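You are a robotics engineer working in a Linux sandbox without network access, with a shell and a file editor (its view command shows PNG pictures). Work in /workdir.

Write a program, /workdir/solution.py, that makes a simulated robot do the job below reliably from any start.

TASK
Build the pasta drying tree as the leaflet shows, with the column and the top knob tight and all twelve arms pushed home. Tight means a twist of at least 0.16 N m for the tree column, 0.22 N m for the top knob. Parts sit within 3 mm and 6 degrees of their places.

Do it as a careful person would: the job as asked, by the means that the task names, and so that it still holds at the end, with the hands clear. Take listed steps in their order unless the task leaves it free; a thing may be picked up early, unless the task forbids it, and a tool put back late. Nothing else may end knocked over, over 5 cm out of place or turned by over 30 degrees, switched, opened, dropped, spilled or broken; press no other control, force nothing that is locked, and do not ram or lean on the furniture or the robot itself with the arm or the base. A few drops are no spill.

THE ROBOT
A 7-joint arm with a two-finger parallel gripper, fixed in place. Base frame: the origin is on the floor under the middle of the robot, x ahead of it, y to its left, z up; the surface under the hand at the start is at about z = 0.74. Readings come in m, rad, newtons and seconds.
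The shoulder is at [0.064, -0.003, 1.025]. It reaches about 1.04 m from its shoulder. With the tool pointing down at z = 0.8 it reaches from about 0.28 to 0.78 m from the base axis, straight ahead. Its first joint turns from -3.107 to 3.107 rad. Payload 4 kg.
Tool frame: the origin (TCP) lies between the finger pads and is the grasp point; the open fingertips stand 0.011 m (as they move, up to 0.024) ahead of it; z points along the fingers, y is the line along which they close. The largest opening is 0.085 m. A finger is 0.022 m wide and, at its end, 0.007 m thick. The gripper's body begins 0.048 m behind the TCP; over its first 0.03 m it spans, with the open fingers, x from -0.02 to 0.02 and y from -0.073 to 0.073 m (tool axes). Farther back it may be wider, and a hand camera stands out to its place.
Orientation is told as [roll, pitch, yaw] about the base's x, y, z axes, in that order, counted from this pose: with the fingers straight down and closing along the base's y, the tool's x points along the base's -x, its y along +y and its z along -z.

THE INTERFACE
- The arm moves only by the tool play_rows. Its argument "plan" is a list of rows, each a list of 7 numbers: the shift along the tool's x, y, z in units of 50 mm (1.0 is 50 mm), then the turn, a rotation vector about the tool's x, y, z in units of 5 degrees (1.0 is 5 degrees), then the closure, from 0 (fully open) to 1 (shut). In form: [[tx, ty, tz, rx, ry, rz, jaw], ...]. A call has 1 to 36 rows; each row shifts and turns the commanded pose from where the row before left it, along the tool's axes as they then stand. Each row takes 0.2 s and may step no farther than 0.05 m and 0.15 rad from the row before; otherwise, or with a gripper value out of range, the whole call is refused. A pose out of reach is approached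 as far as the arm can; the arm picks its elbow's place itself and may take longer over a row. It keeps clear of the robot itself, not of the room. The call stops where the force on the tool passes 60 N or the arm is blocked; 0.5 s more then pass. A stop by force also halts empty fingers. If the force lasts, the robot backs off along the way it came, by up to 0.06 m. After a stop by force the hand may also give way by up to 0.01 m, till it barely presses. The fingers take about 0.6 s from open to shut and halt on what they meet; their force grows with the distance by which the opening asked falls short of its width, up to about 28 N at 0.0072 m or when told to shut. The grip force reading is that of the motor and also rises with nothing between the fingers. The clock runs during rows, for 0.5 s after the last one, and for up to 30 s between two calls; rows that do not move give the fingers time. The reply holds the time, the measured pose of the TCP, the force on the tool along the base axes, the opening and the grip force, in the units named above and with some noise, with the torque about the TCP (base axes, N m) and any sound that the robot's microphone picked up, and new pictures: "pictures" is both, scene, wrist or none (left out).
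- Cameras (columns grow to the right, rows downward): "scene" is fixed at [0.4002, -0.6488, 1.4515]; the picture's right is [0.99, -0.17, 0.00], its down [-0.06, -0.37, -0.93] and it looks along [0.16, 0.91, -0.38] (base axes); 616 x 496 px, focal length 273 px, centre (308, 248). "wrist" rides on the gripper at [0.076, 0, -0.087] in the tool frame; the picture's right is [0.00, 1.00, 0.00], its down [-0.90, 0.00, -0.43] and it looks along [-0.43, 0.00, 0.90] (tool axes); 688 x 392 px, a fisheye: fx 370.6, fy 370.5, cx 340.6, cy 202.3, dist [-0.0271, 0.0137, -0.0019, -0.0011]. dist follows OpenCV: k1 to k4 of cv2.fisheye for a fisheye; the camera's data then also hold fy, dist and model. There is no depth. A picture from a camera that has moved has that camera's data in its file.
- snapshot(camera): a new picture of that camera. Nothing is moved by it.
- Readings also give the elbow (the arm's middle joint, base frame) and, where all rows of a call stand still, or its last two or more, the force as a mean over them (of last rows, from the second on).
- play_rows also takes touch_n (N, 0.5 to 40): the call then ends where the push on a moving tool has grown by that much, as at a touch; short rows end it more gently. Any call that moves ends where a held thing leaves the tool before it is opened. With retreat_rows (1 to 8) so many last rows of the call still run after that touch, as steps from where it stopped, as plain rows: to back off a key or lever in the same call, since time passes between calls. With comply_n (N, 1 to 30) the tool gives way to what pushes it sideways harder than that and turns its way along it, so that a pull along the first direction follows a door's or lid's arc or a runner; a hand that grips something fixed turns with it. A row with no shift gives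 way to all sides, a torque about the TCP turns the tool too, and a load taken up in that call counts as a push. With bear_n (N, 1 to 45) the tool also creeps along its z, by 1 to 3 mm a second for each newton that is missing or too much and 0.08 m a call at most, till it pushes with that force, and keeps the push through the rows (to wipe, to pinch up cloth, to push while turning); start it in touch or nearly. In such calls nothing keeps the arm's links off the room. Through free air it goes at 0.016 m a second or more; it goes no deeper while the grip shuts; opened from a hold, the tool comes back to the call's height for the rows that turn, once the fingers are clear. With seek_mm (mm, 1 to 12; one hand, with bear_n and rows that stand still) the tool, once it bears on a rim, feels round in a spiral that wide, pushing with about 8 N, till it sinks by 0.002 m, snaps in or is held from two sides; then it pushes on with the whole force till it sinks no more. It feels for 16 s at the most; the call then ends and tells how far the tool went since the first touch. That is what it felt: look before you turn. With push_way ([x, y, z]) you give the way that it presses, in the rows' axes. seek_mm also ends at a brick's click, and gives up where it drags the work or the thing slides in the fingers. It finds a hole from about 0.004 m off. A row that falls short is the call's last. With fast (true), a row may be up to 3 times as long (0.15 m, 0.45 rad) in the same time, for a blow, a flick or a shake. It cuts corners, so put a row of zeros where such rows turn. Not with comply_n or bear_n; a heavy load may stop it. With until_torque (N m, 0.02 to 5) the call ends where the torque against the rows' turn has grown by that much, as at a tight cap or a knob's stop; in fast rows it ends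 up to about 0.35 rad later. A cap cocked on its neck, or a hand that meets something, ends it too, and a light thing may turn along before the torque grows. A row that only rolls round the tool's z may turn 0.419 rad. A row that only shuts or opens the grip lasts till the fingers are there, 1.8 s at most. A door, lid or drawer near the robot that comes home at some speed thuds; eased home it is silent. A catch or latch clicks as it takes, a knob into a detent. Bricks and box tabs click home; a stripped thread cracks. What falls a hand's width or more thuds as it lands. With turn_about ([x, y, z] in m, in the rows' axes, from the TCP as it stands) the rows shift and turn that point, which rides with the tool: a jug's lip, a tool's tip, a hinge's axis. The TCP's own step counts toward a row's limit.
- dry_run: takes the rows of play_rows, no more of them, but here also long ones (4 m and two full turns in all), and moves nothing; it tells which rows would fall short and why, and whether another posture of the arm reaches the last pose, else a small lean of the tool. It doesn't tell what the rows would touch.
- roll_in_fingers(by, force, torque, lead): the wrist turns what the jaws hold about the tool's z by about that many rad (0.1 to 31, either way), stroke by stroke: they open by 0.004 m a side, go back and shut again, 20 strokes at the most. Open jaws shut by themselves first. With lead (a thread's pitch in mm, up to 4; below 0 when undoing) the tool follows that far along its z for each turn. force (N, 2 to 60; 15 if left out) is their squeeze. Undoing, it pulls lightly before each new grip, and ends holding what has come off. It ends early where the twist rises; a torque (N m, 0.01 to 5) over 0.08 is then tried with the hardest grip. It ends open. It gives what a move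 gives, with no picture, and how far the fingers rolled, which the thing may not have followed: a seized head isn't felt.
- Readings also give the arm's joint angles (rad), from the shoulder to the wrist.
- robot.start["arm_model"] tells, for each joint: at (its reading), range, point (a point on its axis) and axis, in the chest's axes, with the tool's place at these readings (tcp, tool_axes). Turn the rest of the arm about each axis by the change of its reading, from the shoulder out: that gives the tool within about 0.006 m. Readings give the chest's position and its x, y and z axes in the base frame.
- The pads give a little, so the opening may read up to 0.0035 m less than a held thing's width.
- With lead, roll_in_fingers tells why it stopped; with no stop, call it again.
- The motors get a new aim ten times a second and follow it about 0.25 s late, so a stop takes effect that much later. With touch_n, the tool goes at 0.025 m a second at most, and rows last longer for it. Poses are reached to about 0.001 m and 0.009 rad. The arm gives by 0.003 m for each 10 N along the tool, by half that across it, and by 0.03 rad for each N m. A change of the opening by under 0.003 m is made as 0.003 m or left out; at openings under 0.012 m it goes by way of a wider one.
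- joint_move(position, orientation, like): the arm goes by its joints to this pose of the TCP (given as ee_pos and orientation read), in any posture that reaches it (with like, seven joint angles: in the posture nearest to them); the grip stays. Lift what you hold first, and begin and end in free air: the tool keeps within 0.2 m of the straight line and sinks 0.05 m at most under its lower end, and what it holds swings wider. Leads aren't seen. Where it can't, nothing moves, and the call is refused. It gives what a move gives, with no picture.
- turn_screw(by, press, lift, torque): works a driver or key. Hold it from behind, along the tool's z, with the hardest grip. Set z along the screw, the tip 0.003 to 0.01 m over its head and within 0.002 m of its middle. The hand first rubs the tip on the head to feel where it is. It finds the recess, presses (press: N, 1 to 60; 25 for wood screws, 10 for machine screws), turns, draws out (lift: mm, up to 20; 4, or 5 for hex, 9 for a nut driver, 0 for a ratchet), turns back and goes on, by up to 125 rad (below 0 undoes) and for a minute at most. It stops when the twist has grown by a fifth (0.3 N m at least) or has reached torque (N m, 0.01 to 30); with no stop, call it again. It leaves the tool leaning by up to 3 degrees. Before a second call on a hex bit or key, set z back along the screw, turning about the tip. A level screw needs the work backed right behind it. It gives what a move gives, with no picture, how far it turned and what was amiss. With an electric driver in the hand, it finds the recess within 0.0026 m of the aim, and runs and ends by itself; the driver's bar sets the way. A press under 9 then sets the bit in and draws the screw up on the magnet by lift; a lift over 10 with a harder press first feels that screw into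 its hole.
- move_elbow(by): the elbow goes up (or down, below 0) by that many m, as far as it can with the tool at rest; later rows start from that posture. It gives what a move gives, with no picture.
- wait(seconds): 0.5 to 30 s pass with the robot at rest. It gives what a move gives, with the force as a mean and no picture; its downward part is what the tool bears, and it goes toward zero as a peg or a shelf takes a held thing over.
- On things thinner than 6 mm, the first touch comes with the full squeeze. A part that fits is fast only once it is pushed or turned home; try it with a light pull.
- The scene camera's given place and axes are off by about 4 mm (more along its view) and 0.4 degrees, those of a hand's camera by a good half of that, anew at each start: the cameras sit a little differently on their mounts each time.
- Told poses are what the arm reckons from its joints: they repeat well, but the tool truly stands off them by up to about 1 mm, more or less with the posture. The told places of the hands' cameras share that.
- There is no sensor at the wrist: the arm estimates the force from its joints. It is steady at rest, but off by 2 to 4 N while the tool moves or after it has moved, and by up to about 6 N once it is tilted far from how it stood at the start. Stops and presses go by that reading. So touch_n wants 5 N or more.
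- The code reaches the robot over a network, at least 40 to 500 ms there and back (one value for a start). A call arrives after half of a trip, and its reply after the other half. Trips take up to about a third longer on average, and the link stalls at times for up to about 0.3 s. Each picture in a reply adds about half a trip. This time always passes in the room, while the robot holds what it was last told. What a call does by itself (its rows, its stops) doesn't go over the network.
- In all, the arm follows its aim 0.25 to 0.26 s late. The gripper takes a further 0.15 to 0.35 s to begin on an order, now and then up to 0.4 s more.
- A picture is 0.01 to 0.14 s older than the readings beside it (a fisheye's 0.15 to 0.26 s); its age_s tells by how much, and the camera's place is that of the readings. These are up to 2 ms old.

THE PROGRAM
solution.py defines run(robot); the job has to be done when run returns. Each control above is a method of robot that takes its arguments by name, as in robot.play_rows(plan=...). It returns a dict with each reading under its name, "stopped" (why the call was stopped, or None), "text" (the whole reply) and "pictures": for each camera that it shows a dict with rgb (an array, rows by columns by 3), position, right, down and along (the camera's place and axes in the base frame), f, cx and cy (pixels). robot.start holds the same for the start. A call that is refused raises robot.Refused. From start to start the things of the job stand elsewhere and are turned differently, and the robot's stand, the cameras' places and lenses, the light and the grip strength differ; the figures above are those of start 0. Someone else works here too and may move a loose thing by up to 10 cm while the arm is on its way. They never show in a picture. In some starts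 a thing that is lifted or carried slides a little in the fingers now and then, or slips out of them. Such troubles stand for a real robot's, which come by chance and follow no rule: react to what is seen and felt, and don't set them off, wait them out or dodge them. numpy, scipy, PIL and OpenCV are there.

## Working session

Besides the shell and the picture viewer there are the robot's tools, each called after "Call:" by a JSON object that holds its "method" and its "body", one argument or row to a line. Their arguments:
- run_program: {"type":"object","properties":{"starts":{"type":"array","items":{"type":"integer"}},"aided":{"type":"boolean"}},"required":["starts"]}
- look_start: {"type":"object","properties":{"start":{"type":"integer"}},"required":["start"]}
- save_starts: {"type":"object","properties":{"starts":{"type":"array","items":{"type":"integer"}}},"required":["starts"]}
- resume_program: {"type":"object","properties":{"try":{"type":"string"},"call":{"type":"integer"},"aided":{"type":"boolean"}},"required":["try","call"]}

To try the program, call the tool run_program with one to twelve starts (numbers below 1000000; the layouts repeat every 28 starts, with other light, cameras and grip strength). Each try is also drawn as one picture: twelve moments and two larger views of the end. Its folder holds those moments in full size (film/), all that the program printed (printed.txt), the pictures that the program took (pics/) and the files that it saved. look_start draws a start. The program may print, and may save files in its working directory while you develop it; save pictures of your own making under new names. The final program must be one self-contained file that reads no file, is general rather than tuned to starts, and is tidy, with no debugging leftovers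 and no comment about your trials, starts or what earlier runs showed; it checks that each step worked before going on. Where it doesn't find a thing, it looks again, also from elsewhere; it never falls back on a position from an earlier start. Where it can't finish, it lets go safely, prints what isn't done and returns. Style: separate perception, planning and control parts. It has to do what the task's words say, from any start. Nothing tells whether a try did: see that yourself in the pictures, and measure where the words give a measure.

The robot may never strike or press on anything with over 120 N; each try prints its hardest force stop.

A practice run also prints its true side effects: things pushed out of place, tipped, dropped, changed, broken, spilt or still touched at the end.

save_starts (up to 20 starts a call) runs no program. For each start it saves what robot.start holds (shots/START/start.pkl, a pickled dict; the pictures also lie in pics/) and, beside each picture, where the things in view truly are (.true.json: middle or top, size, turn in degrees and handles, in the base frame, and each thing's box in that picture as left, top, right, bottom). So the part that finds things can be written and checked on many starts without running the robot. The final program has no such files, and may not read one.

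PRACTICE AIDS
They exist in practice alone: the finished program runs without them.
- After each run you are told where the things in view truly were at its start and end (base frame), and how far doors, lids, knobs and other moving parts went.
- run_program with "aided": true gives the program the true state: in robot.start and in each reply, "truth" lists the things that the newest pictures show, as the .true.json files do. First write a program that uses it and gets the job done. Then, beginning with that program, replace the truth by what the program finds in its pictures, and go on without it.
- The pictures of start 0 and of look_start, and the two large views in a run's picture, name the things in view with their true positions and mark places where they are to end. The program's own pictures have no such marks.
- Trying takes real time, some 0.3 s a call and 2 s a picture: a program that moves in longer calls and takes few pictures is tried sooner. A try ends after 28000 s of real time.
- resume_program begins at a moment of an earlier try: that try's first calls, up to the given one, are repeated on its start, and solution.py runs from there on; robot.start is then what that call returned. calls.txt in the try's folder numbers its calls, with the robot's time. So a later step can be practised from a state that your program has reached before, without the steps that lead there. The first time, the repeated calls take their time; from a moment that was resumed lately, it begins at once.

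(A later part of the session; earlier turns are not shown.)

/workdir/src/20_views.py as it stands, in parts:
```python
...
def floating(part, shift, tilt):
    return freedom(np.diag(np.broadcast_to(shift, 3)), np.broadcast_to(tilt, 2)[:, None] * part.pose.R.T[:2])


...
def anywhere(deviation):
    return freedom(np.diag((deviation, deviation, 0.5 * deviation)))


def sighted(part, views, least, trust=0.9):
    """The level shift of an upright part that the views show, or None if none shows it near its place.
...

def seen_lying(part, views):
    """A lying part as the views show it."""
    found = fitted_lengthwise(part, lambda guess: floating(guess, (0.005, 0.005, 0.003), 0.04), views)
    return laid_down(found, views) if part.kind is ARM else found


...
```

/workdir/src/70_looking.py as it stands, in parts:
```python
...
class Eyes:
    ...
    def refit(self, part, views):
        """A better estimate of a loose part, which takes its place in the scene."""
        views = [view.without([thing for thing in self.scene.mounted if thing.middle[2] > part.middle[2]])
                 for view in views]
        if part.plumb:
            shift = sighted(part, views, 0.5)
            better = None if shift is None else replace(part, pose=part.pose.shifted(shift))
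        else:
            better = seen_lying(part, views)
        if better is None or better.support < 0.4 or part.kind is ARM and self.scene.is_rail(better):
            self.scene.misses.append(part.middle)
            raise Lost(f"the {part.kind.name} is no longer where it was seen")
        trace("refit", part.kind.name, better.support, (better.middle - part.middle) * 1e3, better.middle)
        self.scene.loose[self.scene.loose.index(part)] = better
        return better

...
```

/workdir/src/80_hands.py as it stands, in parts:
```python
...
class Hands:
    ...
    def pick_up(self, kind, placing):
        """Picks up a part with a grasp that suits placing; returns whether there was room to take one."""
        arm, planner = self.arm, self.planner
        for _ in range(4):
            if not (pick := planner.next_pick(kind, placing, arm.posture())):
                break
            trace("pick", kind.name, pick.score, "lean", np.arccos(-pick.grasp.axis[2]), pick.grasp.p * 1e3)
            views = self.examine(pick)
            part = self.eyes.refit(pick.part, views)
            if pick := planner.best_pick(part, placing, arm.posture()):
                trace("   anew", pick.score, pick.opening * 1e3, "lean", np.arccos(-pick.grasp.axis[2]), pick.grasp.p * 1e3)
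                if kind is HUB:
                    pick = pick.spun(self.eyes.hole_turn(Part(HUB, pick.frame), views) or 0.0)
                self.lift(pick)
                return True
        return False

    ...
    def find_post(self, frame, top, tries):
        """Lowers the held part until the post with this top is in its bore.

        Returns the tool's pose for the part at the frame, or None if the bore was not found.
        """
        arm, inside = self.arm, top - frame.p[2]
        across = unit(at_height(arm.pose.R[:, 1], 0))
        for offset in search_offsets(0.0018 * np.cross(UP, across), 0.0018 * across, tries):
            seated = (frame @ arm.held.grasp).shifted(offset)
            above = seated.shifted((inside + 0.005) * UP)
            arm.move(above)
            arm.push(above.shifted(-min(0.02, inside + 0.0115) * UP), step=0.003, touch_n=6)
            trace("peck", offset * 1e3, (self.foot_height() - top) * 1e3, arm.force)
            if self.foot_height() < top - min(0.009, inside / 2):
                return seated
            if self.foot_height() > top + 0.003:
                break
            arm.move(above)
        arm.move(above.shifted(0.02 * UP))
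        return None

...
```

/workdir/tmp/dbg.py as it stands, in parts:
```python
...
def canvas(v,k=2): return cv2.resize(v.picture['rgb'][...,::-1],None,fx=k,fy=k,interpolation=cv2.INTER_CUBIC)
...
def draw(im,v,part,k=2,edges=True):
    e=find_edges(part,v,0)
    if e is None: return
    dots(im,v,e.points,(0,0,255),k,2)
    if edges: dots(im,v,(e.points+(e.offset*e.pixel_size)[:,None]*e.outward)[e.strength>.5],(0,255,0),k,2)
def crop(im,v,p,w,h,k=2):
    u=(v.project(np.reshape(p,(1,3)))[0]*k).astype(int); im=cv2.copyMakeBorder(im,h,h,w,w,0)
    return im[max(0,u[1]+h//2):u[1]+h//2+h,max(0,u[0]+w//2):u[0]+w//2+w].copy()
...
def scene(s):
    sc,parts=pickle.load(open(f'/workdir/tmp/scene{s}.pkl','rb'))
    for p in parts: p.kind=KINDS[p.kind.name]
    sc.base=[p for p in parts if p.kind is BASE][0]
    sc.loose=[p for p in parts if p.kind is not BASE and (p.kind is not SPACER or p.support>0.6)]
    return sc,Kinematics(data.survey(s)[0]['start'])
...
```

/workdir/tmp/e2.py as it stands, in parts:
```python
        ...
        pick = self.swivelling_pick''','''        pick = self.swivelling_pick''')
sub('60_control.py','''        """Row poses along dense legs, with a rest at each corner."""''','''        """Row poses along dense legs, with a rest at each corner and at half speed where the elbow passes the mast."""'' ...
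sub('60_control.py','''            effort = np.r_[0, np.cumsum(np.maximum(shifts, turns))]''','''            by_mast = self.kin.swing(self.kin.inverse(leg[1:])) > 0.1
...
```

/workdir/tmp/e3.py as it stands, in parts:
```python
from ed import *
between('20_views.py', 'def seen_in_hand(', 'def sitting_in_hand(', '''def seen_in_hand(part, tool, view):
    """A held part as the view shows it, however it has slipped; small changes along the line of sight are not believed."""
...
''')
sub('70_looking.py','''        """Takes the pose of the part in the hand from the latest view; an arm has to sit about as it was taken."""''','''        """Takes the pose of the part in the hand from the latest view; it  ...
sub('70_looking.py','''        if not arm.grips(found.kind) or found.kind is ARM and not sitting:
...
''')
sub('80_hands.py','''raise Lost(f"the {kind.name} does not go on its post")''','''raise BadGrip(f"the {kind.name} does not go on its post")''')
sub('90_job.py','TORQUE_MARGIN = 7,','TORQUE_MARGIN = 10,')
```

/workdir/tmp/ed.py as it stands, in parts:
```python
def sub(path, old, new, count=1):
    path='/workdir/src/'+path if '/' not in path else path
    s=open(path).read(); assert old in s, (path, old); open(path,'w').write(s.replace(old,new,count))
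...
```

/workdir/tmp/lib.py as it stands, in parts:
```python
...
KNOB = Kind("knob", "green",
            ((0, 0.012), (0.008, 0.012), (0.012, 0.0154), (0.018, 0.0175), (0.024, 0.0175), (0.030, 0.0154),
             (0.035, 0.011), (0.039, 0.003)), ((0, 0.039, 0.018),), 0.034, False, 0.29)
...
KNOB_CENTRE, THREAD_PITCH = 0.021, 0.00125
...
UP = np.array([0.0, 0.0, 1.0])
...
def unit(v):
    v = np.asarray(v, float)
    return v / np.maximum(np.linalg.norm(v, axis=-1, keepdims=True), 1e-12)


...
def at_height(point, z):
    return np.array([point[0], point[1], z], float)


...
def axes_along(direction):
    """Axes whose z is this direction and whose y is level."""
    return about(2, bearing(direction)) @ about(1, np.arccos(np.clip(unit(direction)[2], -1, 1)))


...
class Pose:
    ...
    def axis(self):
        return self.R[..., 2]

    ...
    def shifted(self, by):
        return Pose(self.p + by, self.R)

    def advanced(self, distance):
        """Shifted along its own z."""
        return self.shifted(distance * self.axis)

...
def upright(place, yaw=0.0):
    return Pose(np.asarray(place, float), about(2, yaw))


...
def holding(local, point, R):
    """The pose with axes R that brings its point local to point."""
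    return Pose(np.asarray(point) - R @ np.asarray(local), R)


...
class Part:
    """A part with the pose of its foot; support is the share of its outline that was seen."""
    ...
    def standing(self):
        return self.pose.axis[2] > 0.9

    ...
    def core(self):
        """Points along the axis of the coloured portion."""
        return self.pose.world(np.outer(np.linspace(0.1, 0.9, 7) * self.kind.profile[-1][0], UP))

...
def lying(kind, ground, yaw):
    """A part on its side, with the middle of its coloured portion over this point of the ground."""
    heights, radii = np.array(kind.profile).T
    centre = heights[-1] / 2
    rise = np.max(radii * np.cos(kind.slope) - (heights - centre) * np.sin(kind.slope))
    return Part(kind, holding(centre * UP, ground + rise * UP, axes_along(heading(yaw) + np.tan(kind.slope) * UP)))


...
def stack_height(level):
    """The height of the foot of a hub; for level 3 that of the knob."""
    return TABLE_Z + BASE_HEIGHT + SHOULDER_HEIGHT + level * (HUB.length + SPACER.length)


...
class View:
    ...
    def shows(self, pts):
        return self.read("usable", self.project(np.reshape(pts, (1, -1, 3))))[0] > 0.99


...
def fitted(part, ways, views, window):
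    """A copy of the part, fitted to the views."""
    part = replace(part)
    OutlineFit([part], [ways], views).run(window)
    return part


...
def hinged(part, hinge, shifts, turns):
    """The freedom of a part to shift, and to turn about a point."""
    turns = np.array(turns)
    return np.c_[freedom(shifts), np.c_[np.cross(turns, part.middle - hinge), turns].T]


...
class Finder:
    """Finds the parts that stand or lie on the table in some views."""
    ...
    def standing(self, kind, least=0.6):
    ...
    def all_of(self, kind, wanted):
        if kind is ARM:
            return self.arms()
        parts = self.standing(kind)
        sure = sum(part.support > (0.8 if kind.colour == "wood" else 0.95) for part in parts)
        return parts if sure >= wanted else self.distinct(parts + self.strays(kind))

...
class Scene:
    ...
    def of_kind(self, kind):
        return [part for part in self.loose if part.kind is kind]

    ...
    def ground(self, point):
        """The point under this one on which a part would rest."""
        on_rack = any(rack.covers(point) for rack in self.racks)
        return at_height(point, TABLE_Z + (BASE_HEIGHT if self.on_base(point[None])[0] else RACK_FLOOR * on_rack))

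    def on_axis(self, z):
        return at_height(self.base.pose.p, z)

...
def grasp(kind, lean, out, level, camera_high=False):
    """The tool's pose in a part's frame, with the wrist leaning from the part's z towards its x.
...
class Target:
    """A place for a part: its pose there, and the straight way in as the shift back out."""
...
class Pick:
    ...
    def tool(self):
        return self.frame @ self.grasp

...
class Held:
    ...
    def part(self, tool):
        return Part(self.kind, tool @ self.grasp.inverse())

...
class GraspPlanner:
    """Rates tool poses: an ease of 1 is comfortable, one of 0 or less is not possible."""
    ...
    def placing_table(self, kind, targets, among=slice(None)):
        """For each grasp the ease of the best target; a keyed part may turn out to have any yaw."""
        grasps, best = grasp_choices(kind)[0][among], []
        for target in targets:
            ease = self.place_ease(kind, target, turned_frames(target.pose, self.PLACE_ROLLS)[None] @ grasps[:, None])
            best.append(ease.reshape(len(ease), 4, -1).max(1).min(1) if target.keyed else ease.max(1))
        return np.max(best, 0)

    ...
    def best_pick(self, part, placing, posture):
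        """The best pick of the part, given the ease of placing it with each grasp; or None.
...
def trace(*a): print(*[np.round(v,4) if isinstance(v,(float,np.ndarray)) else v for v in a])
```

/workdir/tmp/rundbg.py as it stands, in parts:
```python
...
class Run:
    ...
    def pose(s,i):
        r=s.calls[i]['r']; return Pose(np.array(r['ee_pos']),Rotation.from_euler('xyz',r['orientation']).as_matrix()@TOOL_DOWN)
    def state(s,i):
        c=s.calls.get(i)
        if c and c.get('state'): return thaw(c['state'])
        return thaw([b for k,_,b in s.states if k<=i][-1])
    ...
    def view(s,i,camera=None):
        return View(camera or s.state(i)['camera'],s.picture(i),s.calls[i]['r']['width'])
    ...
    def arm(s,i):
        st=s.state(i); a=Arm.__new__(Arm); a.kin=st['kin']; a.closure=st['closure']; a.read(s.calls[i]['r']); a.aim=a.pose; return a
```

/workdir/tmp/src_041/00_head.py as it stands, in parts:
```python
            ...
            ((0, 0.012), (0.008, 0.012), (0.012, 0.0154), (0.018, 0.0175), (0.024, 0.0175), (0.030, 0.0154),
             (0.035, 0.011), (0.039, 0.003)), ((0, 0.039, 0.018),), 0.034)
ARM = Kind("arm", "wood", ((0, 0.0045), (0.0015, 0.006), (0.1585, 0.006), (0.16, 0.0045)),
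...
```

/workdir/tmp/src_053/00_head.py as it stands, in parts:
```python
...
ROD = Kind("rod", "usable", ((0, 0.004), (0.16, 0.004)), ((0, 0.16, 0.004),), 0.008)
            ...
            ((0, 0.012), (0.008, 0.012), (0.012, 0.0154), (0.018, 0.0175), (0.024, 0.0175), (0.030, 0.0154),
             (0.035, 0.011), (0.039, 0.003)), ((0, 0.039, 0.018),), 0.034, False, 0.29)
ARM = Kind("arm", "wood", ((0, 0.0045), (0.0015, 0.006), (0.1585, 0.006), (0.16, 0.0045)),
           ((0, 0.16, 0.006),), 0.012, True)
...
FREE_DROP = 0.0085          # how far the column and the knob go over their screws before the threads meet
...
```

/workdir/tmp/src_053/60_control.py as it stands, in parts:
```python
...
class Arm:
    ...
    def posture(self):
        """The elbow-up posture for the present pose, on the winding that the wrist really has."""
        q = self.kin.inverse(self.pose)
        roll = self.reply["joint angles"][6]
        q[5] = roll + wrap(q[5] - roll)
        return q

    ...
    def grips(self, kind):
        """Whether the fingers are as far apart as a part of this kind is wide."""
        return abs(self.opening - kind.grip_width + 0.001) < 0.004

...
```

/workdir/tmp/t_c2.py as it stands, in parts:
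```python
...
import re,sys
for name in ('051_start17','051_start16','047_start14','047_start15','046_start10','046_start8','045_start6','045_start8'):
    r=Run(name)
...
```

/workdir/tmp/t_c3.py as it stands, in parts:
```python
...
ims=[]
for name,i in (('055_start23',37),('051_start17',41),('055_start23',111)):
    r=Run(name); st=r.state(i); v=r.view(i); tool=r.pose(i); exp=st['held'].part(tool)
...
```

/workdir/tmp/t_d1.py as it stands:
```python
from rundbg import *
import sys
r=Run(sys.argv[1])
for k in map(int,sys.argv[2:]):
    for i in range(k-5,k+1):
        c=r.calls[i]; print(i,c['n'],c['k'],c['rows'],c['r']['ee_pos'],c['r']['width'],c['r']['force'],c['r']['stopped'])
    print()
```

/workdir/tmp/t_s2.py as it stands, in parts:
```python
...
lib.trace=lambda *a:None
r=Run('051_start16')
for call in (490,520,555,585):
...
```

Call:
{"method": "run_program", "body": {
  "starts": [24,25]
}}

```text
start 24: the program ran to its end; ended at 1488 s after 612 calls; force stops 0; side effects: none; picture: runs/056_start24/film.png
truly, at the start (base frame, m): marble base middle [0.436, -0.039, 0.759], turned -86.0 degrees; arm hub middle [0.319, 0.29, 0.754], turned 24.0 degrees; tree spacer middle [0.291, -0.077, 0.75], turned 163.0 degrees; drying arm middle [0.289, 0.471, 0.746], turned 131.0 degrees; drying arm middle [0.498, 0.447, 0.746], turned 38.0 degrees; drying arm middle [0.391, 0.357, 0.746], turned 94.0 degrees; drying arm middle [0.5, 0.235, 0.761], turned 7.0 degrees; arm hub middle [0.297, 0.116, 0.754], turned 134.0 degrees; tree spacer middle [0.265, -0.189, 0.75], turned 2.0 degrees; drying arm middle [0.666, 0.141, 0.746], turned -179.0 degrees; drying arm middle [0.633, 0.269, 0.746], turned -81.0 degrees; drying arm middle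 [0.314, -0.201, 0.746], turned -93.0 degrees; drying arm middle [0.594, -0.291, 0.759], turned 3.0 degrees; arm hub middle [0.418, 0.097, 0.754], turned 174.0 degrees; tree spacer middle [0.274, -0.029, 0.75], turned 178.0 degrees; drying arm middle [0.595, -0.475, 0.746], turned -13.0 degrees
truly, at the end (base frame, m): marble base middle [0.436, -0.039, 0.759], turned -86.0 degrees; arm hub middle [0.436, -0.04, 0.994], turned -34.0 degrees; drying arm middle [0.346, -0.035, 0.895], turned 177.0 degrees; drying arm middle [0.361, 0.009, 0.989], turned -33.0 degrees; drying arm middle [0.396, 0.04, 0.943], turned 116.0 degrees; drying arm middle [0.524, -0.044, 0.893], turned -3.0 degrees; arm hub middle [0.435, -0.04, 0.946], turned 26.0 degrees; tree spacer middle [0.436, -0.04, 1.018], turned 15.0 degrees; drying arm middle [0.438, 0.05, 0.893], turned -92.0 degrees; drying arm middle [0.485, 0.035, 0.99], turned -124.0 degrees; drying arm middle [0.431, -0.129, 0.893], turned -93.0 degrees; drying arm middle [0.354, -0.077, 0.941], turned 24.0 degrees; arm hub middle [0.435, -0.04, 0.898], turned 178.0 degrees; tree spacer middle [0.436, -0.039, 0.97], turned 147.0 degrees; drying arm middle [0.474, -0.12, 0.941], turned 116.0 degrees; drying arm middle [0.388, -0.115, 0.991], turned 58.0 degrees
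Trouble while fitting the top hub: the hub has left the fingers.
Trouble while fitting arm 2 of the bottom hub: the arm has shifted in the fingers.
Trouble while fitting arm 2 of the top hub: the arm is no longer where it was seen.
The tree is built.

start 25: the program ran to its end; ended at 1204 s after 400 calls; force stops 0; side effects: sk finial on the floor; picture: runs/056_start25/film.png
truly, at the start (base frame, m): marble base middle [0.264, 0.373, 0.759], turned 27.0 degrees; arm hub middle [0.185, 0.845, 0.754], turned 106.0 degrees; tree spacer middle [0.49, 0.091, 0.75], turned -137.0 degrees; drying arm middle [-0.005, 0.722, 0.746], turned 20.0 degrees; drying arm middle [0.152, 0.718, 0.762], turned 45.0 degrees; drying arm middle [0.383, 0.656, 0.746], turned -135.0 degrees; drying arm middle [0.116, 0.585, 0.746], turned 147.0 degrees; arm hub middle [0.045, 0.504, 0.754], turned -154.0 degrees; tree spacer middle [0.388, 0.177, 0.75], turned -21.0 degrees; drying arm middle [0.44, 0.595, 0.746], turned 33.0 degrees; drying arm middle [0.53, 0.491, 0.746], turned -47.0 degrees; drying arm middle [0.51, 0.343, 0.746], turned 32.0 degrees; drying arm middle [0.608, 0.367, 0.76], turned -134.0 degrees; arm hub middle [-0.018, 0.563, 0.754], turned -131.0 degrees; tree spacer middle [0.348, 0.131, 0.75], turned 84.0 degrees; drying arm middle [0.633, 0.245, 0.762], turned 44.0 degrees
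truly, at the end (base frame, m): marble base middle [0.263, 0.373, 0.759], turned 27.0 degrees; arm hub middle [0.264, 0.373, 0.994], turned 80.0 degrees; tree spacer middle [0.264, 0.374, 1.018], turned -92.0 degrees; drying arm middle [-0.005, 0.722, 0.746], turned 20.0 degrees; drying arm middle [0.152, 0.718, 0.762], turned 45.0 degrees; drying arm middle [0.383, 0.656, 0.746], turned -135.0 degrees; drying arm middle [0.116, 0.585, 0.746], turned 147.0 degrees; arm hub middle [0.264, 0.373, 0.898], turned -71.0 degrees; drying arm middle [0.44, 0.595, 0.746], turned 33.0 degrees; drying arm middle [0.53, 0.491, 0.746], turned -47.0 degrees; drying arm middle [0.51, 0.343, 0.746], turned 32.0 degrees; drying arm middle [0.608, 0.367, 0.76], turned -134.0 degrees; arm hub middle [0.264, 0.373, 0.946], turned 50.0 degrees; drying arm middle [0.633, 0.245, 0.762], turned 44.0 degrees; drying arm middle [0.51, 0.153, 0.746], turned -58.0 degrees; drying arm middle [0.501, 0.012, 0.746], turned 139.0 degrees
Trouble while setting the knob on the rod: the knob has left the fingers.
Trouble while setting the knob on the rod: the knob is not on the tree.
Trouble while setting the knob on the rod: no knob is seen where it can be picked up.
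Trouble while setting the knob on the rod: no knob is seen where it can be picked up.
Trouble while setting the knob on the rod: no knob is seen where it can be picked up.
Trouble while setting the knob on the rod: no knob is seen where it can be picked up.
Trouble while setting the knob on the rod: no knob is seen where it can be picked up.
Trouble while setting the knob on the rod: no knob is seen where it can be picked up.
Trouble while setting the knob on the rod: no knob is seen where it can be picked up.
Trouble while setting the knob on the rod: no knob is seen where it can be picked up.
Not done: setting the knob on the rod; screwing the knob tight; making room at the arms; fitting arm 1 of the bottom hub; fitting arm 2 of the bottom hub; fitting arm 3 of the bottom hub; fitting arm 4 of the bottom hub; fitting arm 1 of the middle hub; fitting arm 2 of the middle hub; fitting arm 3 of the middle hub; fitting arm 4 of the middle hub; fitting arm 1 of the top hub; fitting arm 2 of the top hub; fitting arm 3 of the top hub; fitting arm 4 of the top hub; checking that all arms are home.
```

```bash
cd /workdir && awk '/STEP setting the knob/,0' runs/056_start25/trace.txt | head -40 | cut -c1-200; grep -E "TROUBLE|!|shove" runs/056_start24/trace.txt | cut -c1-220; grep -E "TROUBLE|!|shove" runs/056_start25/trace.txt | head -5| cut -c1-220
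```

```text
[182 648s c57] STEP setting the knob on the rod
[182 648s c57] pick knob 1.60 lean 0.00 [-0.   0.  32.4]
[184 656s c58]    sighted knob 0.95 [-0.2  1.2 -1.1]
[184 656s c58] refit knob 1.00 [-0.0263  0.1964  0.    ] [0.5968 0.0229 0.7595]
[184 656s c58]    anew 1.60 56.00 lean 0.00 [-0.   0.  32.4]
[189 667s c59]    ! play_rows stopped in row 4: the held thing left the tool
[189 667s c59] TROUBLE the knob has left the fingers
[210 714s c60]    sighted tree 0.66 [ 0.4  1.  -0.3]
[210 714s c60]    sighted tree 0.86 [-0.2  1.  -0.9]
[210 714s c60] tree [-0.1178  0.3199  0.    ] [0.264  0.3729 0.74  ]
[210 714s c60]    yaw -0.18 0.40 18.24
[210 714s c60]    yaw -0.00 0.45 50.31
[210 714s c60]    yaw 0.32 0.49 79.78
[210 714s c60] stock k0.71[0.521 0.048 0.754][0.19 0.14 0.97] a1.00 a1.00 a0.99 a0.98 a0.98 a0.97 a0.96 a0.96 a0.95 a0.94 a0.94 a0.90
[210 714s c60] pick knob 1.58 lean 0.00 [-0.   0.  32.4]
[214 734s c72] refit knob 0.77 [ 0.188  -0.03    1.2446] [0.5213 0.0478 0.7555]
[214 734s c72]    anew 1.59 56.00 lean 0.00 [-0.   0.  32.4]
[220 749s c72] held knob 0.36 0.56 foot [ 0.3 -1.2  0.2] tip 0.01 36.80
[220 749s c72]    sighted rod 0.00 [0. 0. 0.]
[224 759s c73]    sighted tree 0.87 [ 0.2  0.7 -0.1]
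[224 759s c73]    sighted tree 0.96 [ 0.7  1.2 -0.6]
[224 759s c73] tree [ 0.1269 -0.7516  0.    ] [0.2641 0.3722 0.74  ]
[224 759s c73]    yaw -0.02 0.32 18.22
[224 759s c73]    yaw 0.88 0.36 51.18
[224 759s c73]    yaw -0.26 0.39 79.53
[227 767s c73] peck [0. 0. 0.] -3.78 [-1.3 -0.5 -0.7]
[230 772s c73] peck [-1.7 -0.5  0. ] -4.28 [-1.5 -0.9 -0.5]
[230 772s c73] rest 4.22 [-1.5 -0.9 -0.5]
[233 776s c73]    ! play_rows heard: thud, thud
[234 778s c73]    sighted knob 0.00 [0. 0. 0.]
[238 790s c74]    sighted tree 0.94 [-0.2  1.4 -0.7]
[238 790s c74]    sighted tree 0.84 [ 0.4  1.1 -0.4]
[238 790s c74] tree [0.2755 0.2304 0.    ] [0.2644 0.3724 0.74  ]
[238 790s c74]    sighted knob 0.00 [0. 0. 0.]
[238 790s c74]    sighted knob 0.00 [0. 0. 0.]
[238 790s c74]    yaw -0.13 0.40 18.09
[238 790s c74]    yaw -0.92 0.43 50.26
[238 790s c74]    yaw 0.55 0.53 80.08
[238 790s c74] TROUBLE the knob is not on the tree
[258 836s c75]    sighted tree 0.94 [ 0.8  1.6 -0.6]
[147 497s c59]    ! play_rows stopped in row 6: the held thing left the tool
[147 497s c59] TROUBLE the hub has left the fingers
[262 892s c76]    ! roll_in_fingers stopped: the twist at the wrist rose to the torque asked for
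[319 991s c82] TROUBLE the arm has shifted in the fingers
[517 1317s c98] TROUBLE the arm is no longer where it was seen
[189 667s c59]    ! play_rows stopped in row 4: the held thing left the tool
[189 667s c59] TROUBLE the knob has left the fingers
[233 776s c73]    ! play_rows heard: thud, thud
[238 790s c74] TROUBLE the knob is not on the tree
[258 836s c75] TROUBLE no knob is seen where it can be picked up
```

View /workdir/runs/056_start25/film.png

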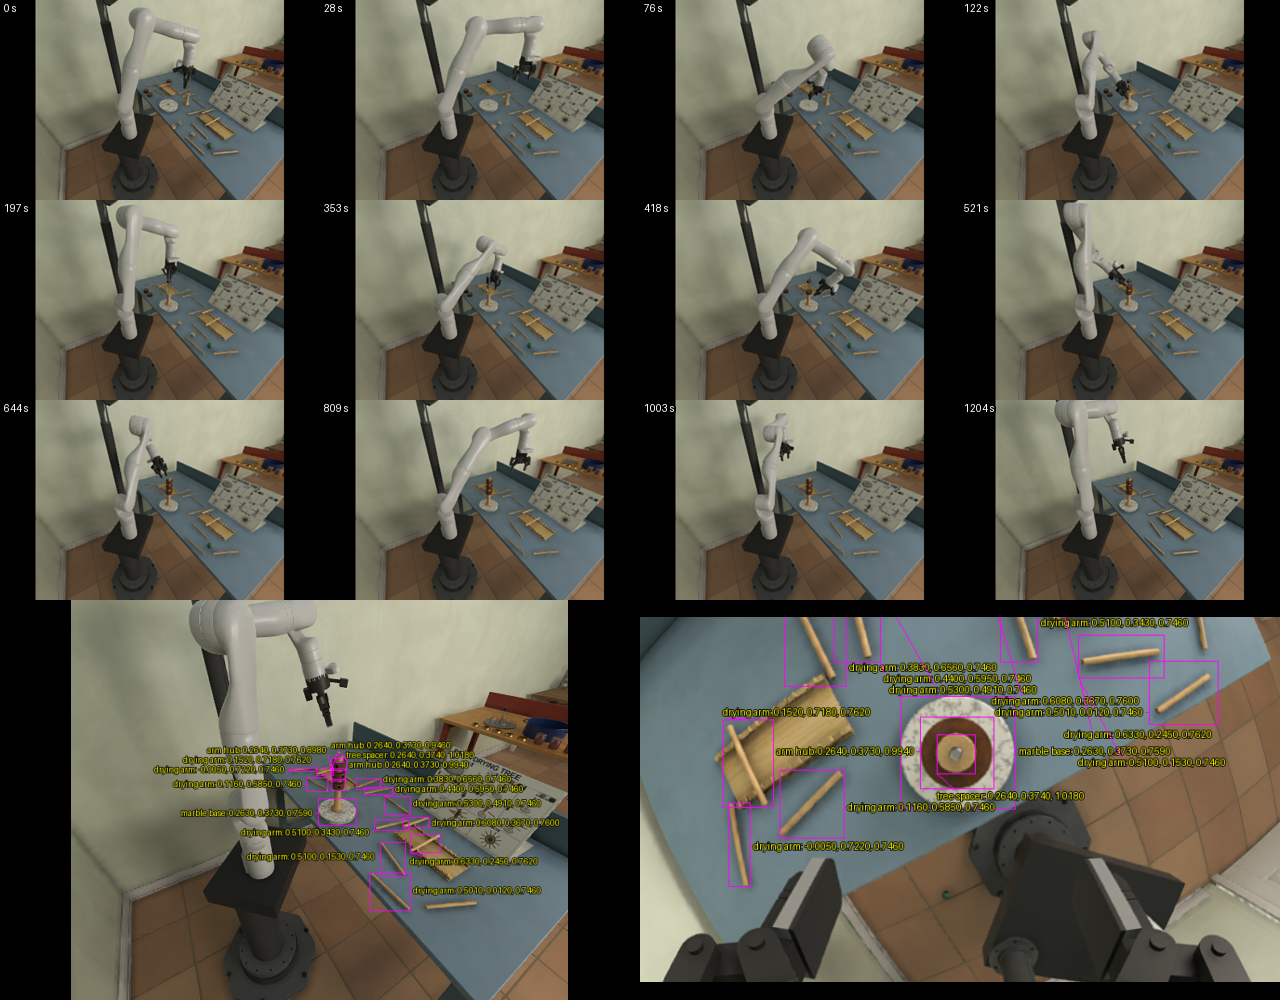

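```bash
cd /workdir/tmp && cat > t_k1.py <<'EOF'
from rundbg import *
r=Run('056_start25')
print([i for i in r.pics if 180<i<240])
st=r.state(212); sc=st['scene']; k=sc.of_kind(KNOB)[0]; print(k.pose.p,k.pose.axis,k.support)
ims=[]
for i in [i for i in r.pics if 189<i<=214]:
    v=r.view(i)
    if v.shows(k.core()).mean()>0.5:
        c=canvas(v,4); draw(c,v,k,4,False); ims.append(crop(c,v,k.middle,400,400,4)); print(i,np.linalg.norm(v.pose.p-k.middle))
for i in (220,):
    v=r.view(i); h=r.state(i)['held'].part(r.pose(i)); c=canvas(v,2); draw(c,v,h,2,False); ims.append(crop(c,v,h.middle,400,400,2))
while len(ims)%4: ims.append(ims[0]*0)
cv2.imwrite('o.png',np.vstack([np.hstack(ims[j:j+4]) for j in range(0,len(ims),4)]))
EOF
python3 t_k1.py; python3 t_d1.py 056_start25 189
```

```text
[182, 184, 191, 193, 195, 197, 199, 201, 203, 205, 208, 210, 212, 214, 220, 222, 224, 234, 236, 238]
[0.5175 0.045  0.7353] [0.1863 0.1427 0.9721] 0.709552558856162
191 0.491276526876868
193 0.44119757109778807
195 0.42671888077065645
208 0.6403316699512581
212 0.22590845040683205
214 0.1899146862279909
184 play_rows {'pictures': 'wrist'} 1 [0.5966, 0.0229, 0.8528] 0.056 [-0.9, 1.4, -1.2] None
185 play_rows {} 4 [0.5973, 0.0233, 0.8026] 0.056 [-1.3, -2.9, 0.6] None
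186 play_rows {'touch_n': 9} 8 [0.5971, 0.0223, 0.7727] 0.056 [-0.7, 0.2, -0.1] None
187 play_rows {} 1 [0.5973, 0.0224, 0.7722] 0.0331 [-1.2, 0.5, 0.3] None
188 play_rows {} 6 [0.5975, 0.0228, 0.8329] 0.0331 [-1.0, -1.5, -2.6] None
189 play_rows {} 22 [0.5849, 0.1396, 0.8957] 0.0128 [-1.4, -1.2, 0.0] stopped in row 4: the held thing left the tool; the commanded pose is now the measured one
```

View /workdir/tmp/o.png

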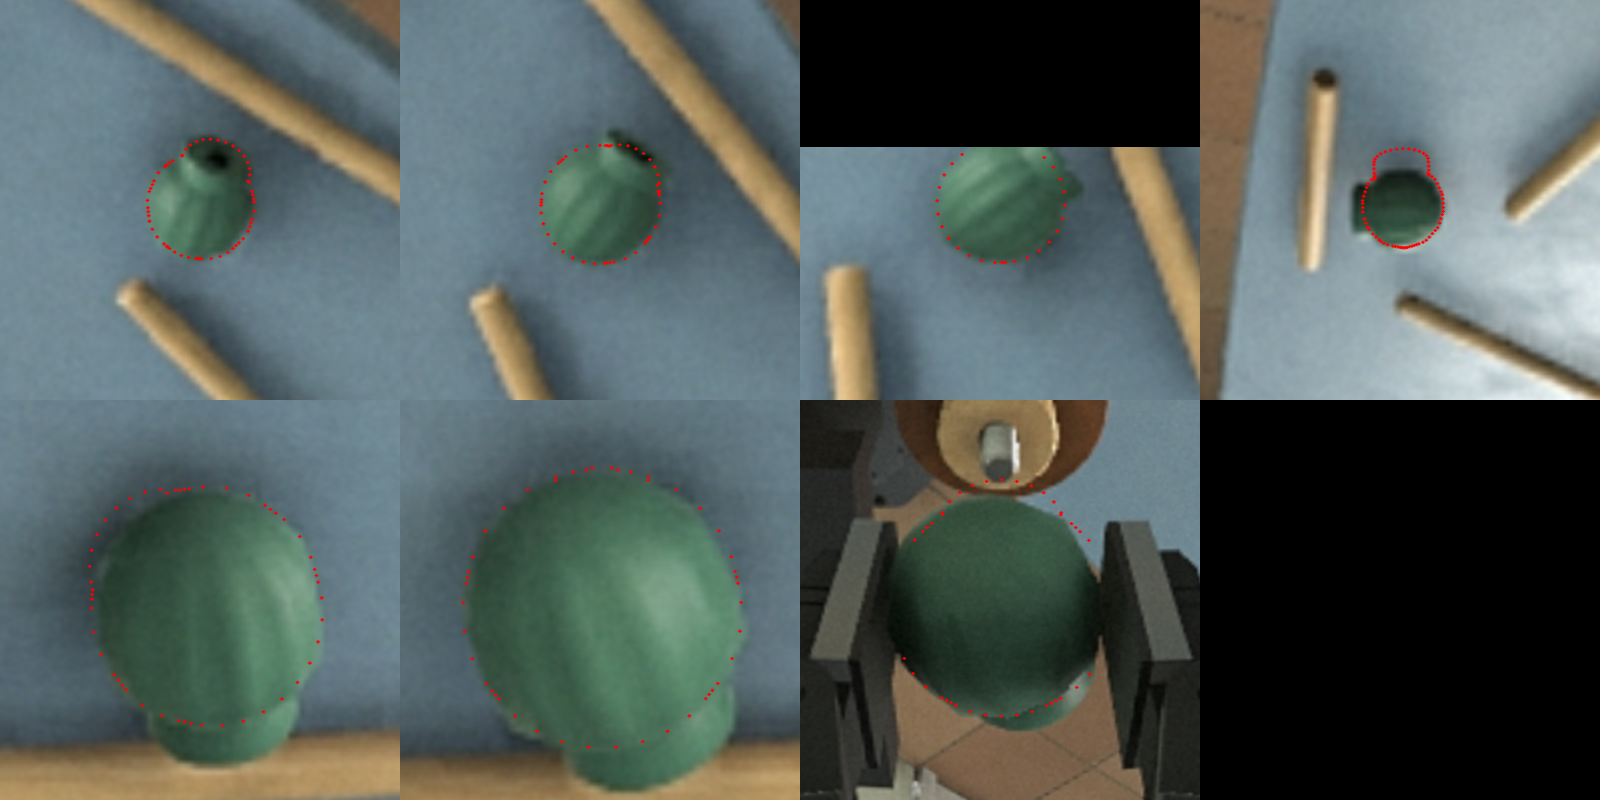

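```bash
cd /workdir && for r in 053_start19 054_start21; do awk '/STEP setting the knob/,/STEP screwing the knob/' runs/$r/trace.txt | grep -v -E "yaw|sighted tree" | cut -c1-150; done; cd tmp; cat > t_k2.py <<'EOF'
from rundbg import *
import time
lib.trace=lambda *a:None
def ways(n):
    i=np.arange(n)+0.5; z=1-2*i/n; a=i*2.399963
    return np.c_[np.sqrt(1-z*z)*np.cos(a),np.sqrt(1-z*z)*np.sin(a),z]
r=Run('056_start25')
k=r.state(212)['scene'].of_kind(KNOB)[0]
c=k.pose.advanced(KNOB_CENTRE).p
for calls in ((212,214),(191,193,195),(191,193,195,208,212,214)):
    vs=[r.view(i) for i in calls]; t=time.time(); res=[]
    for w in ways(60):
        g=Part(KNOB,holding(KNOB_CENTRE*UP,c,axes_along(w)))
        f=fitted(g,hinged(g,c,0.003*np.eye(3),0.25*g.pose.R.T[:2]),vs,0.005)
        res.append((f.support,f.pose.axis,f.pose.advanced(KNOB_CENTRE).p,f))
    res.sort(key=lambda x:-x[0]); print(calls,time.time()-t)
    for s,a,p,_ in res[:14:2]: print('  %.2f'%s,a,p)
ims=[]
for v in vs:
    im=canvas(v,4); draw(im,v,res[0][3],4,False); ims.append(crop(im,v,c,400,400,4))
cv2.imwrite('o.png',np.vstack([np.hstack(ims[:3]),np.hstack(ims[3:])]))
EOF
python3 t_k2.py
```

```text
[240 698s c101] STEP setting the knob on the rod
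[240 698s c101] pick knob 1.54 lean 0.00 [-0.   0.  32.4]
[242 703s c101]    sighted knob 0.95 [-0.3  1.1 -0.9]
[242 703s c101] refit knob 1.00 [0.1341 0.4005 0.    ] [ 0.2991 -0.3808  0.7595]
[242 703s c101]    anew 1.54 56.00 lean 0.00 [-0.   0.  32.4]
[246 710s c102]    ! play_rows stopped in row 6: the held thing left the tool
[246 710s c102] TROUBLE the knob has left the fingers
[268 745s c103] tree [ 0.6309 -0.119   0.    ] [ 0.3815 -0.0047  0.74  ]
[268 745s c103] stock k1.00 a0.99 a0.98 a0.98 a0.98 a0.97 a0.96 a0.96 a0.95 a0.93 a0.93 a0.93 a0.91
[268 745s c103] pick knob 1.60 lean 0.00 [-0.   0.  32.4]
[270 762s c116]    sighted knob 0.95 [-0.2  0.9 -0.8]
[270 762s c116] refit knob 1.00 [-0.1385  0.3128  0.    ] [ 0.4203 -0.3874  0.7595]
[270 762s c116]    anew 1.60 56.00 lean 0.00 [-0.   0.  32.4]
[276 775s c117] held knob 0.89 0.83 foot [0.3 0.2 0.2] tip -0.03 32.80
[276 775s c117]    sighted rod 0.00 [0. 0. 0.]
[280 783s c117] tree [-0.3489  0.2332  0.    ] [ 0.3812 -0.0044  0.74  ]
[283 789s c118] peck [ 0. -0.  0.] -8.80 [-0.3  0.3  0.8]
[283 789s c118] rest -0.30 [-0.3  0.3  0.8]
[287 794s c118]    sighted knob 0.96 [ 0.9  0.3 -0.4]
[287 794s c118] STEP screwing the knob tight
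[192 603s c74] STEP setting the knob on the rod
[192 603s c74] pick knob 1.47 lean 0.25 [ 3.8  0.  32.8]
[194 607s c75]    sighted knob 0.99 [-0.1  0.9 -0.5]
[194 607s c75] refit knob 1.00 [-0.3215 -0.0528  0.    ] [0.4323 0.0903 0.7595]
[194 607s c75]    anew 1.47 56.00 lean 0.25 [ 3.8  0.  32.8]
[199 616s c75]    ! play_rows heard: thud | stopped in row 5: the held thing left the tool
[199 616s c75] TROUBLE the knob has left the fingers
[223 661s c77] tree [-0.0971  0.1017  0.    ] [0.3274 0.2613 0.74  ]
[223 661s c77] stock k0.99 a0.99 a0.98 a0.96 a0.94 a0.94 a0.94 a0.92 a0.92 a0.91 a0.88 a0.84 a0.84
[223 661s c77] pick knob 1.60 lean 0.00 [-0.   0.  32.4]
[225 680s c92]    sighted knob 0.97 [-0.5  1.2 -0.8]
[225 680s c92] refit knob 0.99 [-0.8628  0.0581  0.    ] [0.5525 0.1073 0.7595]
[225 680s c92]    anew 1.60 56.00 lean 0.00 [-0.   0.  32.4]
[231 692s c92] held knob 0.60 0.92 foot [-0.9  0.9 -0.6] tip 0.03 34.00
[231 692s c92]    sighted rod 0.00 [0. 0. 0.]
[235 700s c93] tree [-0.2817 -0.0576  0.    ] [0.3271 0.2612 0.74  ]
[238 706s c93] peck [ 0. -0.  0.] -7.68 [-0.2 -2.6  1.9]
[238 706s c93] rest 0.82 [-0.2 -2.6  1.9]
[242 712s c93]    sighted knob 0.96 [ 0.8  0.2 -0.6]
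[242 712s c93] STEP screwing the knob tight
(212, 214) 2.3976123332977295
  0.97 [0.442  0.8959 0.0444] [0.5217 0.0483 0.7574]
  0.96 [0.4552 0.889  0.0498] [0.5217 0.0482 0.7573]
  0.92 [ 0.4231  0.9021 -0.0846] [0.5216 0.0484 0.7566]
  0.84 [0.4054 0.4628 0.7883] [0.5214 0.0477 0.7569]
  0.84 [0.0927 0.2751 0.9569] [0.5215 0.0477 0.7566]
  0.83 [0.1951 0.7472 0.6353] [0.5215 0.0479 0.7568]
  0.82 [0.0892 0.2699 0.9588] [0.5214 0.0476 0.7565]
(191, 193, 195) 3.344059944152832
  0.94 [ 0.4091  0.8848 -0.2233] [0.5218 0.0489 0.7551]
  0.94 [0.4654 0.878  0.1121] [0.5217 0.0488 0.7555]
  0.92 [0.3936 0.8727 0.2887] [0.5217 0.0488 0.7548]
  0.90 [ 0.3365  0.6207 -0.7082] [0.5216 0.0485 0.7544]
  0.90 [0.262  0.2828 0.9227] [0.5215 0.0485 0.7547]
  0.88 [-0.3581 -0.2813  0.8903] [0.5214 0.0481 0.7543]
  0.86 [ 0.3766 -0.0689  0.9238] [0.5218 0.0485 0.7545]
(191, 193, 195, 208, 212, 214) 6.608119010925293
  0.94 [ 0.4203  0.9044 -0.0732] [0.5216 0.0486 0.7568]
  0.93 [0.4425 0.8964 0.0246] [0.5216 0.0484 0.7572]
  0.85 [ 0.3918  0.7769 -0.4928] [0.5215 0.0479 0.7567]
  0.83 [0.3266 0.4509 0.8307] [0.5215 0.0479 0.7568]
  0.80 [0.1483 0.2297 0.9619] [0.5213 0.0478 0.7564]
  0.80 [0.1089 0.9898 0.0922] [0.5216 0.0483 0.757 ]
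  0.78 [0.1127 0.2553 0.9603] [0.5213 0.0478 0.7565]
```

View /workdir/tmp/o.png

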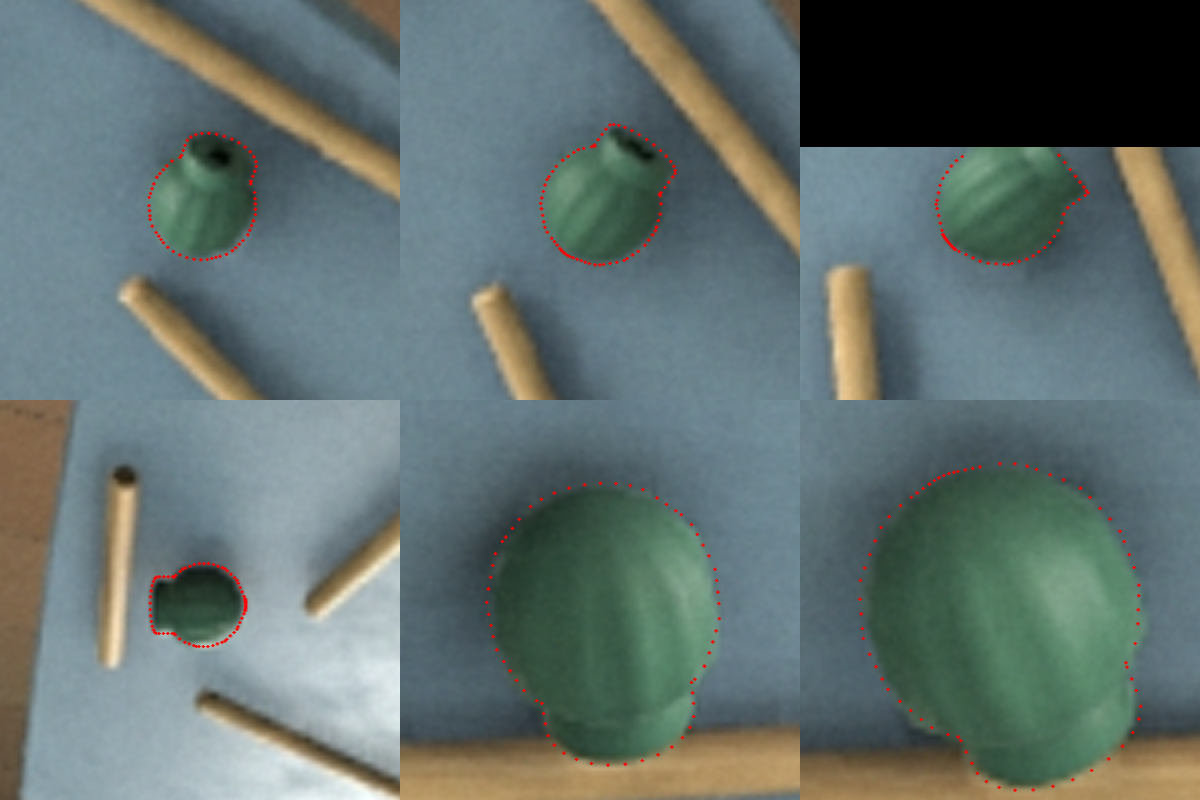

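```bash
cd /workdir && cat > tmp/e4.py <<'EOF'
from ed import *
sub('00_head.py','((0, 0.039, 0.018),), 0.034, False, 0.29)','((0, 0.039, 0.018),), 0.034)')
sub('20_views.py','''def seen_lying(part, views):''','''def likeliest_rest(part, views, ground):
    """The part as it is, upright on this point of the ground, or lying there: whichever fits the views best."""
    guesses = [part, Part(part.kind, upright(ground), part.support)]
    guesses += [lying(part.kind, ground, yaw) for yaw in np.arange(16) * np.pi / 8]
    fits = [fitted(guess, anywhere(0.003) if guess.plumb else floating(guess, (0.005, 0.005, 0.003), 0.12), views, 0.006)
            for guess in guesses]
    best = np.argmax([fit.support + 0.04 * guess.plumb + 0.02 * (guess is part) for guess, fit in zip(guesses, fits)])
    trace("   rests", best, np.array([fit.support for fit in fits]) * 100)
    return guesses[best] if guesses[best].plumb else fits[best]


def seen_lying(part, views):''')
sub('70_looking.py','''        if part.plumb:
            shift = sighted(part, views, 0.5)
            better = None if shift is None else replace(part, pose=part.pose.shifted(shift))
        else:
            better = seen_lying(part, views)
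''','''        guess = part
        if part.kind is KNOB or not (part.plumb or part.kind is ARM):
            guess = likeliest_rest(part, views, self.scene.ground(part.core().mean(0)))
        if guess.plumb:
            shift = sighted(guess, views, 0.5)
            better = None if shift is None else replace(guess, pose=guess.pose.shifted(shift))
        else:
            better = seen_lying(guess, views)
''')
sub('80_hands.py','''            if pick := planner.best_pick(part, placing, arm.posture()):
''','''            as_thought = abs(part.pose.axis @ pick.part.pose.axis) > 0.95
            if as_thought and (pick := planner.best_pick(part, placing, arm.posture())):
''')
sub('60_control.py','''        return abs(self.opening - kind.grip_width + 0.001) < 0.004''','''        return -0.005 < self.opening - kind.grip_width < 0.0022''')
sub('80_hands.py','''        across = unit(at_height(arm.pose.R[:, 1], 0))
        for offset''','''        enough = 0.75 * inside if arm.held.kind is KNOB else min(0.009, inside / 2)     # a knob held askew sinks half way
        across = unit(at_height(arm.pose.R[:, 1], 0))
        for offset''')
sub('80_hands.py','''top - min(0.009, inside / 2):''','''top - enough:''')
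EOF
cd tmp && python3 e4.py && cd .. && ./build.sh && cd tmp && cat > t_k3.py <<'EOF'
from rundbg import *
import re,time
r=Run('056_start25')
st=r.state(212); sc=st['scene']; k=sc.of_kind(KNOB)[0]; k.kind=KNOB
sc0=replace(sc,loose=[])
vs=[r.view(i) for i in (191,193,195,197,199,201,203,205)]
for p in Finder(vs,sc0).all_of(KNOB,1): print('found',p.middle,p.pose.axis,p.support)
print([round(p.support,2) for p in Finder(vs,sc0).standing(KNOB)])
for calls in ((212,214),(214,),(212,)):
    for g in (k,Part(KNOB,upright(sc.ground(k.middle)),0.9)):
        f=likeliest_rest(g,[r.view(i) for i in calls],sc.ground(g.core().mean(0))); print(calls,f.pose.axis,f.middle,f.support)
f=seen_lying(likeliest_rest(k,[r.view(212),r.view(214)],sc.ground(k.middle)),[r.view(212),r.view(214)])
sc.loose[sc.loose.index(k)]=f
pl=GraspPlanner(st['kin'],sc); rest=stack_height(0)+ROD.length-FREE_DROP
t=Target(upright(sc.on_axis(rest)),0.0335*UP); pt=pl.placing_table(KNOB,[t]); print(pt)
p=pl.best_pick(f,pt,np.zeros(6)); print(p and (p.score,np.arccos(-p.grasp.axis[2]),p.tool.axis))
for name in ('047_start14','047_start15','051_start16','051_start17','053_start18','053_start19','054_start20','054_start21','055_start22','055_start23','056_start24','056_start25'):
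    r=Run(name)
    for l in open(r.dir+'/trace.txt'):
        m=re.match(r'\[(\d+) .*\] refit knob',l)
        if m:
            i=int(m[1]); sc=r.state(i)['scene']; k=sc.of_kind(KNOB)[0]; print(name,i,end=' '); likeliest_rest(k,[r.view(i)],sc.ground(k.middle))
EOF
python3 t_k3.py; grep -h "held" ../runs/05*/trace.txt | awk '/held (column|hub|spacer|knob|arm)/{k=$5; w=$NF; if(!(k in lo)||w<lo[k])lo[k]=w; if(w>hi[k])hi[k]=w} END{for(k in lo)print k,lo[k],hi[k]}'
```

```text
found [0.521  0.0474 0.7554] [0.4921 0.8652 0.0964] 0.843764063457795
[0.69]
   rests 5 [83.2526 49.9045 62.738  90.9597 96.5529 96.5532 95.3019 68.7526 60.9534 60.5339 55.8053 53.7255 59.0812 58.5281 59.3648 56.1696 59.1106 55.2876]
(212, 214) [0.4516 0.8913 0.0403] [0.5211 0.047  0.7575] 0.965531556825649
   rests 5 [49.9045 49.9045 62.738  90.9597 96.5529 96.5532 95.3019 68.7526 60.9534 60.5339 55.8053 53.7255 59.0812 58.5281 59.3648 56.1696 59.1106 55.2876]
(212, 214) [0.4516 0.8913 0.0403] [0.5211 0.047  0.7575] 0.965531556825649
   rests 5 [84.7056 54.4319 57.8913 83.4017 98.0906 98.566  95.758  71.629  61.9017 61.6651 56.9902 50.7984 58.1415 58.6575 45.9135 54.5728 57.2368 57.7323]
(214,) [0.4642 0.8839 0.0578] [0.5204 0.0464 0.7562] 0.9856600031227107
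   rests 5 [54.4319 54.4319 57.8913 83.4017 98.0906 98.566  95.758  71.629  61.9017 61.6651 56.9902 50.7984 58.1415 58.6575 45.9135 54.5728 57.2368 57.7323]
(214,) [0.4642 0.8839 0.0578] [0.5204 0.0464 0.7562] 0.9856600031227106
   rests 5 [83.5962 53.6115 57.0705 66.5074 95.1725 95.7976 94.846  60.3699 63.1385 61.9143 54.8763 51.0905 61.4795 60.5451 60.3173 34.2562 53.8817 48.9886]
(212,) [0.4135 0.91   0.0319] [0.521  0.0463 0.7566] 0.9579757877259649
   rests 5 [53.6115 53.6115 57.0705 66.5074 95.1725 95.7976 94.846  60.3699 63.1385 61.9143 54.8763 51.0905 61.4795 60.5451 60.3173 34.2562 53.8817 48.9886]
(212,) [0.4135 0.91   0.0319] [0.521  0.0463 0.7566] 0.9579757877259649
   rests 5 [83.2526 49.9045 62.738  90.9597 96.5529 96.5532 95.3019 68.7526 60.9534 60.5339 55.8053 53.7255 59.0812 58.5281 59.3648 56.1696 59.1106 55.2876]
[1. 1. 1. 1. 1. 1. 1. 1. 1. 1.]
(1.1735463305601042, np.float64(0.8), array([-0.3021, -0.5916, -0.7475]))
047_start14 188    rests 0 [90.7081 90.7081 63.5416 70.2614 69.0755 75.2253 85.3158 69.0892 67.3328 69.2883 64.5587 68.6563 69.1802 73.5789 86.949  72.4406 67.6454 66.385 ]
047_start15 247    rests 0 [95.3031 95.3031 63.1381 67.2623 67.7544 92.7493 87.9752 64.9633 67.0598 64.0726 62.3908 68.6303 70.804  80.3005 78.2054 65.4564 63.6158 62.8323]
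051_start16 166    rests 0 [92.1407 92.1407 75.2638 76.4221 73.7904 73.9796 71.8711 70.802  69.5662 72.973  72.2862 70.8507 70.2903 71.3595 69.4617 69.4195 70.5364 74.3216]
051_start17 387    rests 0 [91.3236 91.3236 77.1266 83.3913 64.5365 67.3124 65.1378 61.4877 64.5199 66.9334 76.6558 93.2268 61.4432 63.4646 64.6153 62.4257 64.6999 64.1086]
053_start18 178    rests 0 [97.7422 97.7422 71.674  68.8703 66.5682 69.4444 71.0574 69.1683 70.5882 71.416  70.8333 69.0723 71.3803 72.6433 74.3117 76.7496 74.7268 74.0994]
053_start19 242    rests 0 [95.1236 95.1236 70.046  70.9585 69.4444 71.9034 73.6842 69.2589 71.6037 71.0526 68.097  70.8866 71.0526 75.3247 73.6842 75.3247 75.0785 72.3114]
053_start19 270    rests 0 [95.4414 95.4414 74.7263 72.5993 70.6878 67.0967 70.5416 70.4466 72.3684 69.5558 71.8101 70.5948 69.3329 70.2622 70.5636 74.4813 74.9147 75.3247]
054_start20 233    rests 0 [93.6311 93.6311 72.8754 70.5122 71.5138 72.2199 70.2439 69.9538 71.2418 73.2177 71.5044 69.7962 69.0059 64.3338 69.6815 73.663  73.644  75.6693]
054_start21 194    rests 0 [99.4635 99.4635 62.3793 88.7024 76.8052 61.1274 68.1389 62.7425 63.6251 65.0125 71.4806 96.2518 92.4834 62.9807 59.972  53.9637 63.745  55.3781]
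054_start21 225    rests 0 [97.156  97.156  75.3425 75.641  71.8015 74.903  71.9218 69.9901 69.7368 72.0792 69.9378 70.8333 70.5882 72.6577 69.4444 70.3875 68.5275 75.    ]
055_start22 194    rests 0 [93.0917 93.0917 67.4975 73.3497 74.0826 74.7122 74.2256 73.9146 68.9874 71.6216 71.5256 71.1106 71.1904 68.9794 72.3684 69.7368 69.4444 68.8176]
055_start23 281    rests 0 [94.339  94.339  74.0595 71.4158 64.9576 67.8497 70.3239 70.617  70.599  69.6664 68.7948 71.1067 69.0772 63.8251 67.1329 70.6642 73.9708 72.9287]
056_start24 238    rests 0 [94.6887 94.6887 72.0271 70.8953 69.4444 71.7717 70.8351 71.1847 69.9883 71.0526 70.2703 69.4444 70.1834 73.6368 75.2856 75.8151 75.     75.641 ]
056_start25 184    rests 0 [94.7193 94.7193 74.7857 73.3926 74.359  71.8252 68.7764 69.1248 69.394  71.0526 71.8841 70.5882 69.1158 71.6067 69.4547 70.8245 68.2225 67.6507]
056_start25 214    rests 5 [84.7056 54.4319 57.8913 83.4017 98.0906 98.566  95.758  71.629  61.9017 61.6651 56.9902 50.7984 58.1415 58.6575 45.9135 54.5728 57.2368 57.7323]
column 28.80 30.90
spacer 26.90 28.10
arm 11.50 12.10
hub 55.70 57.30
knob 32.80 36.80
```

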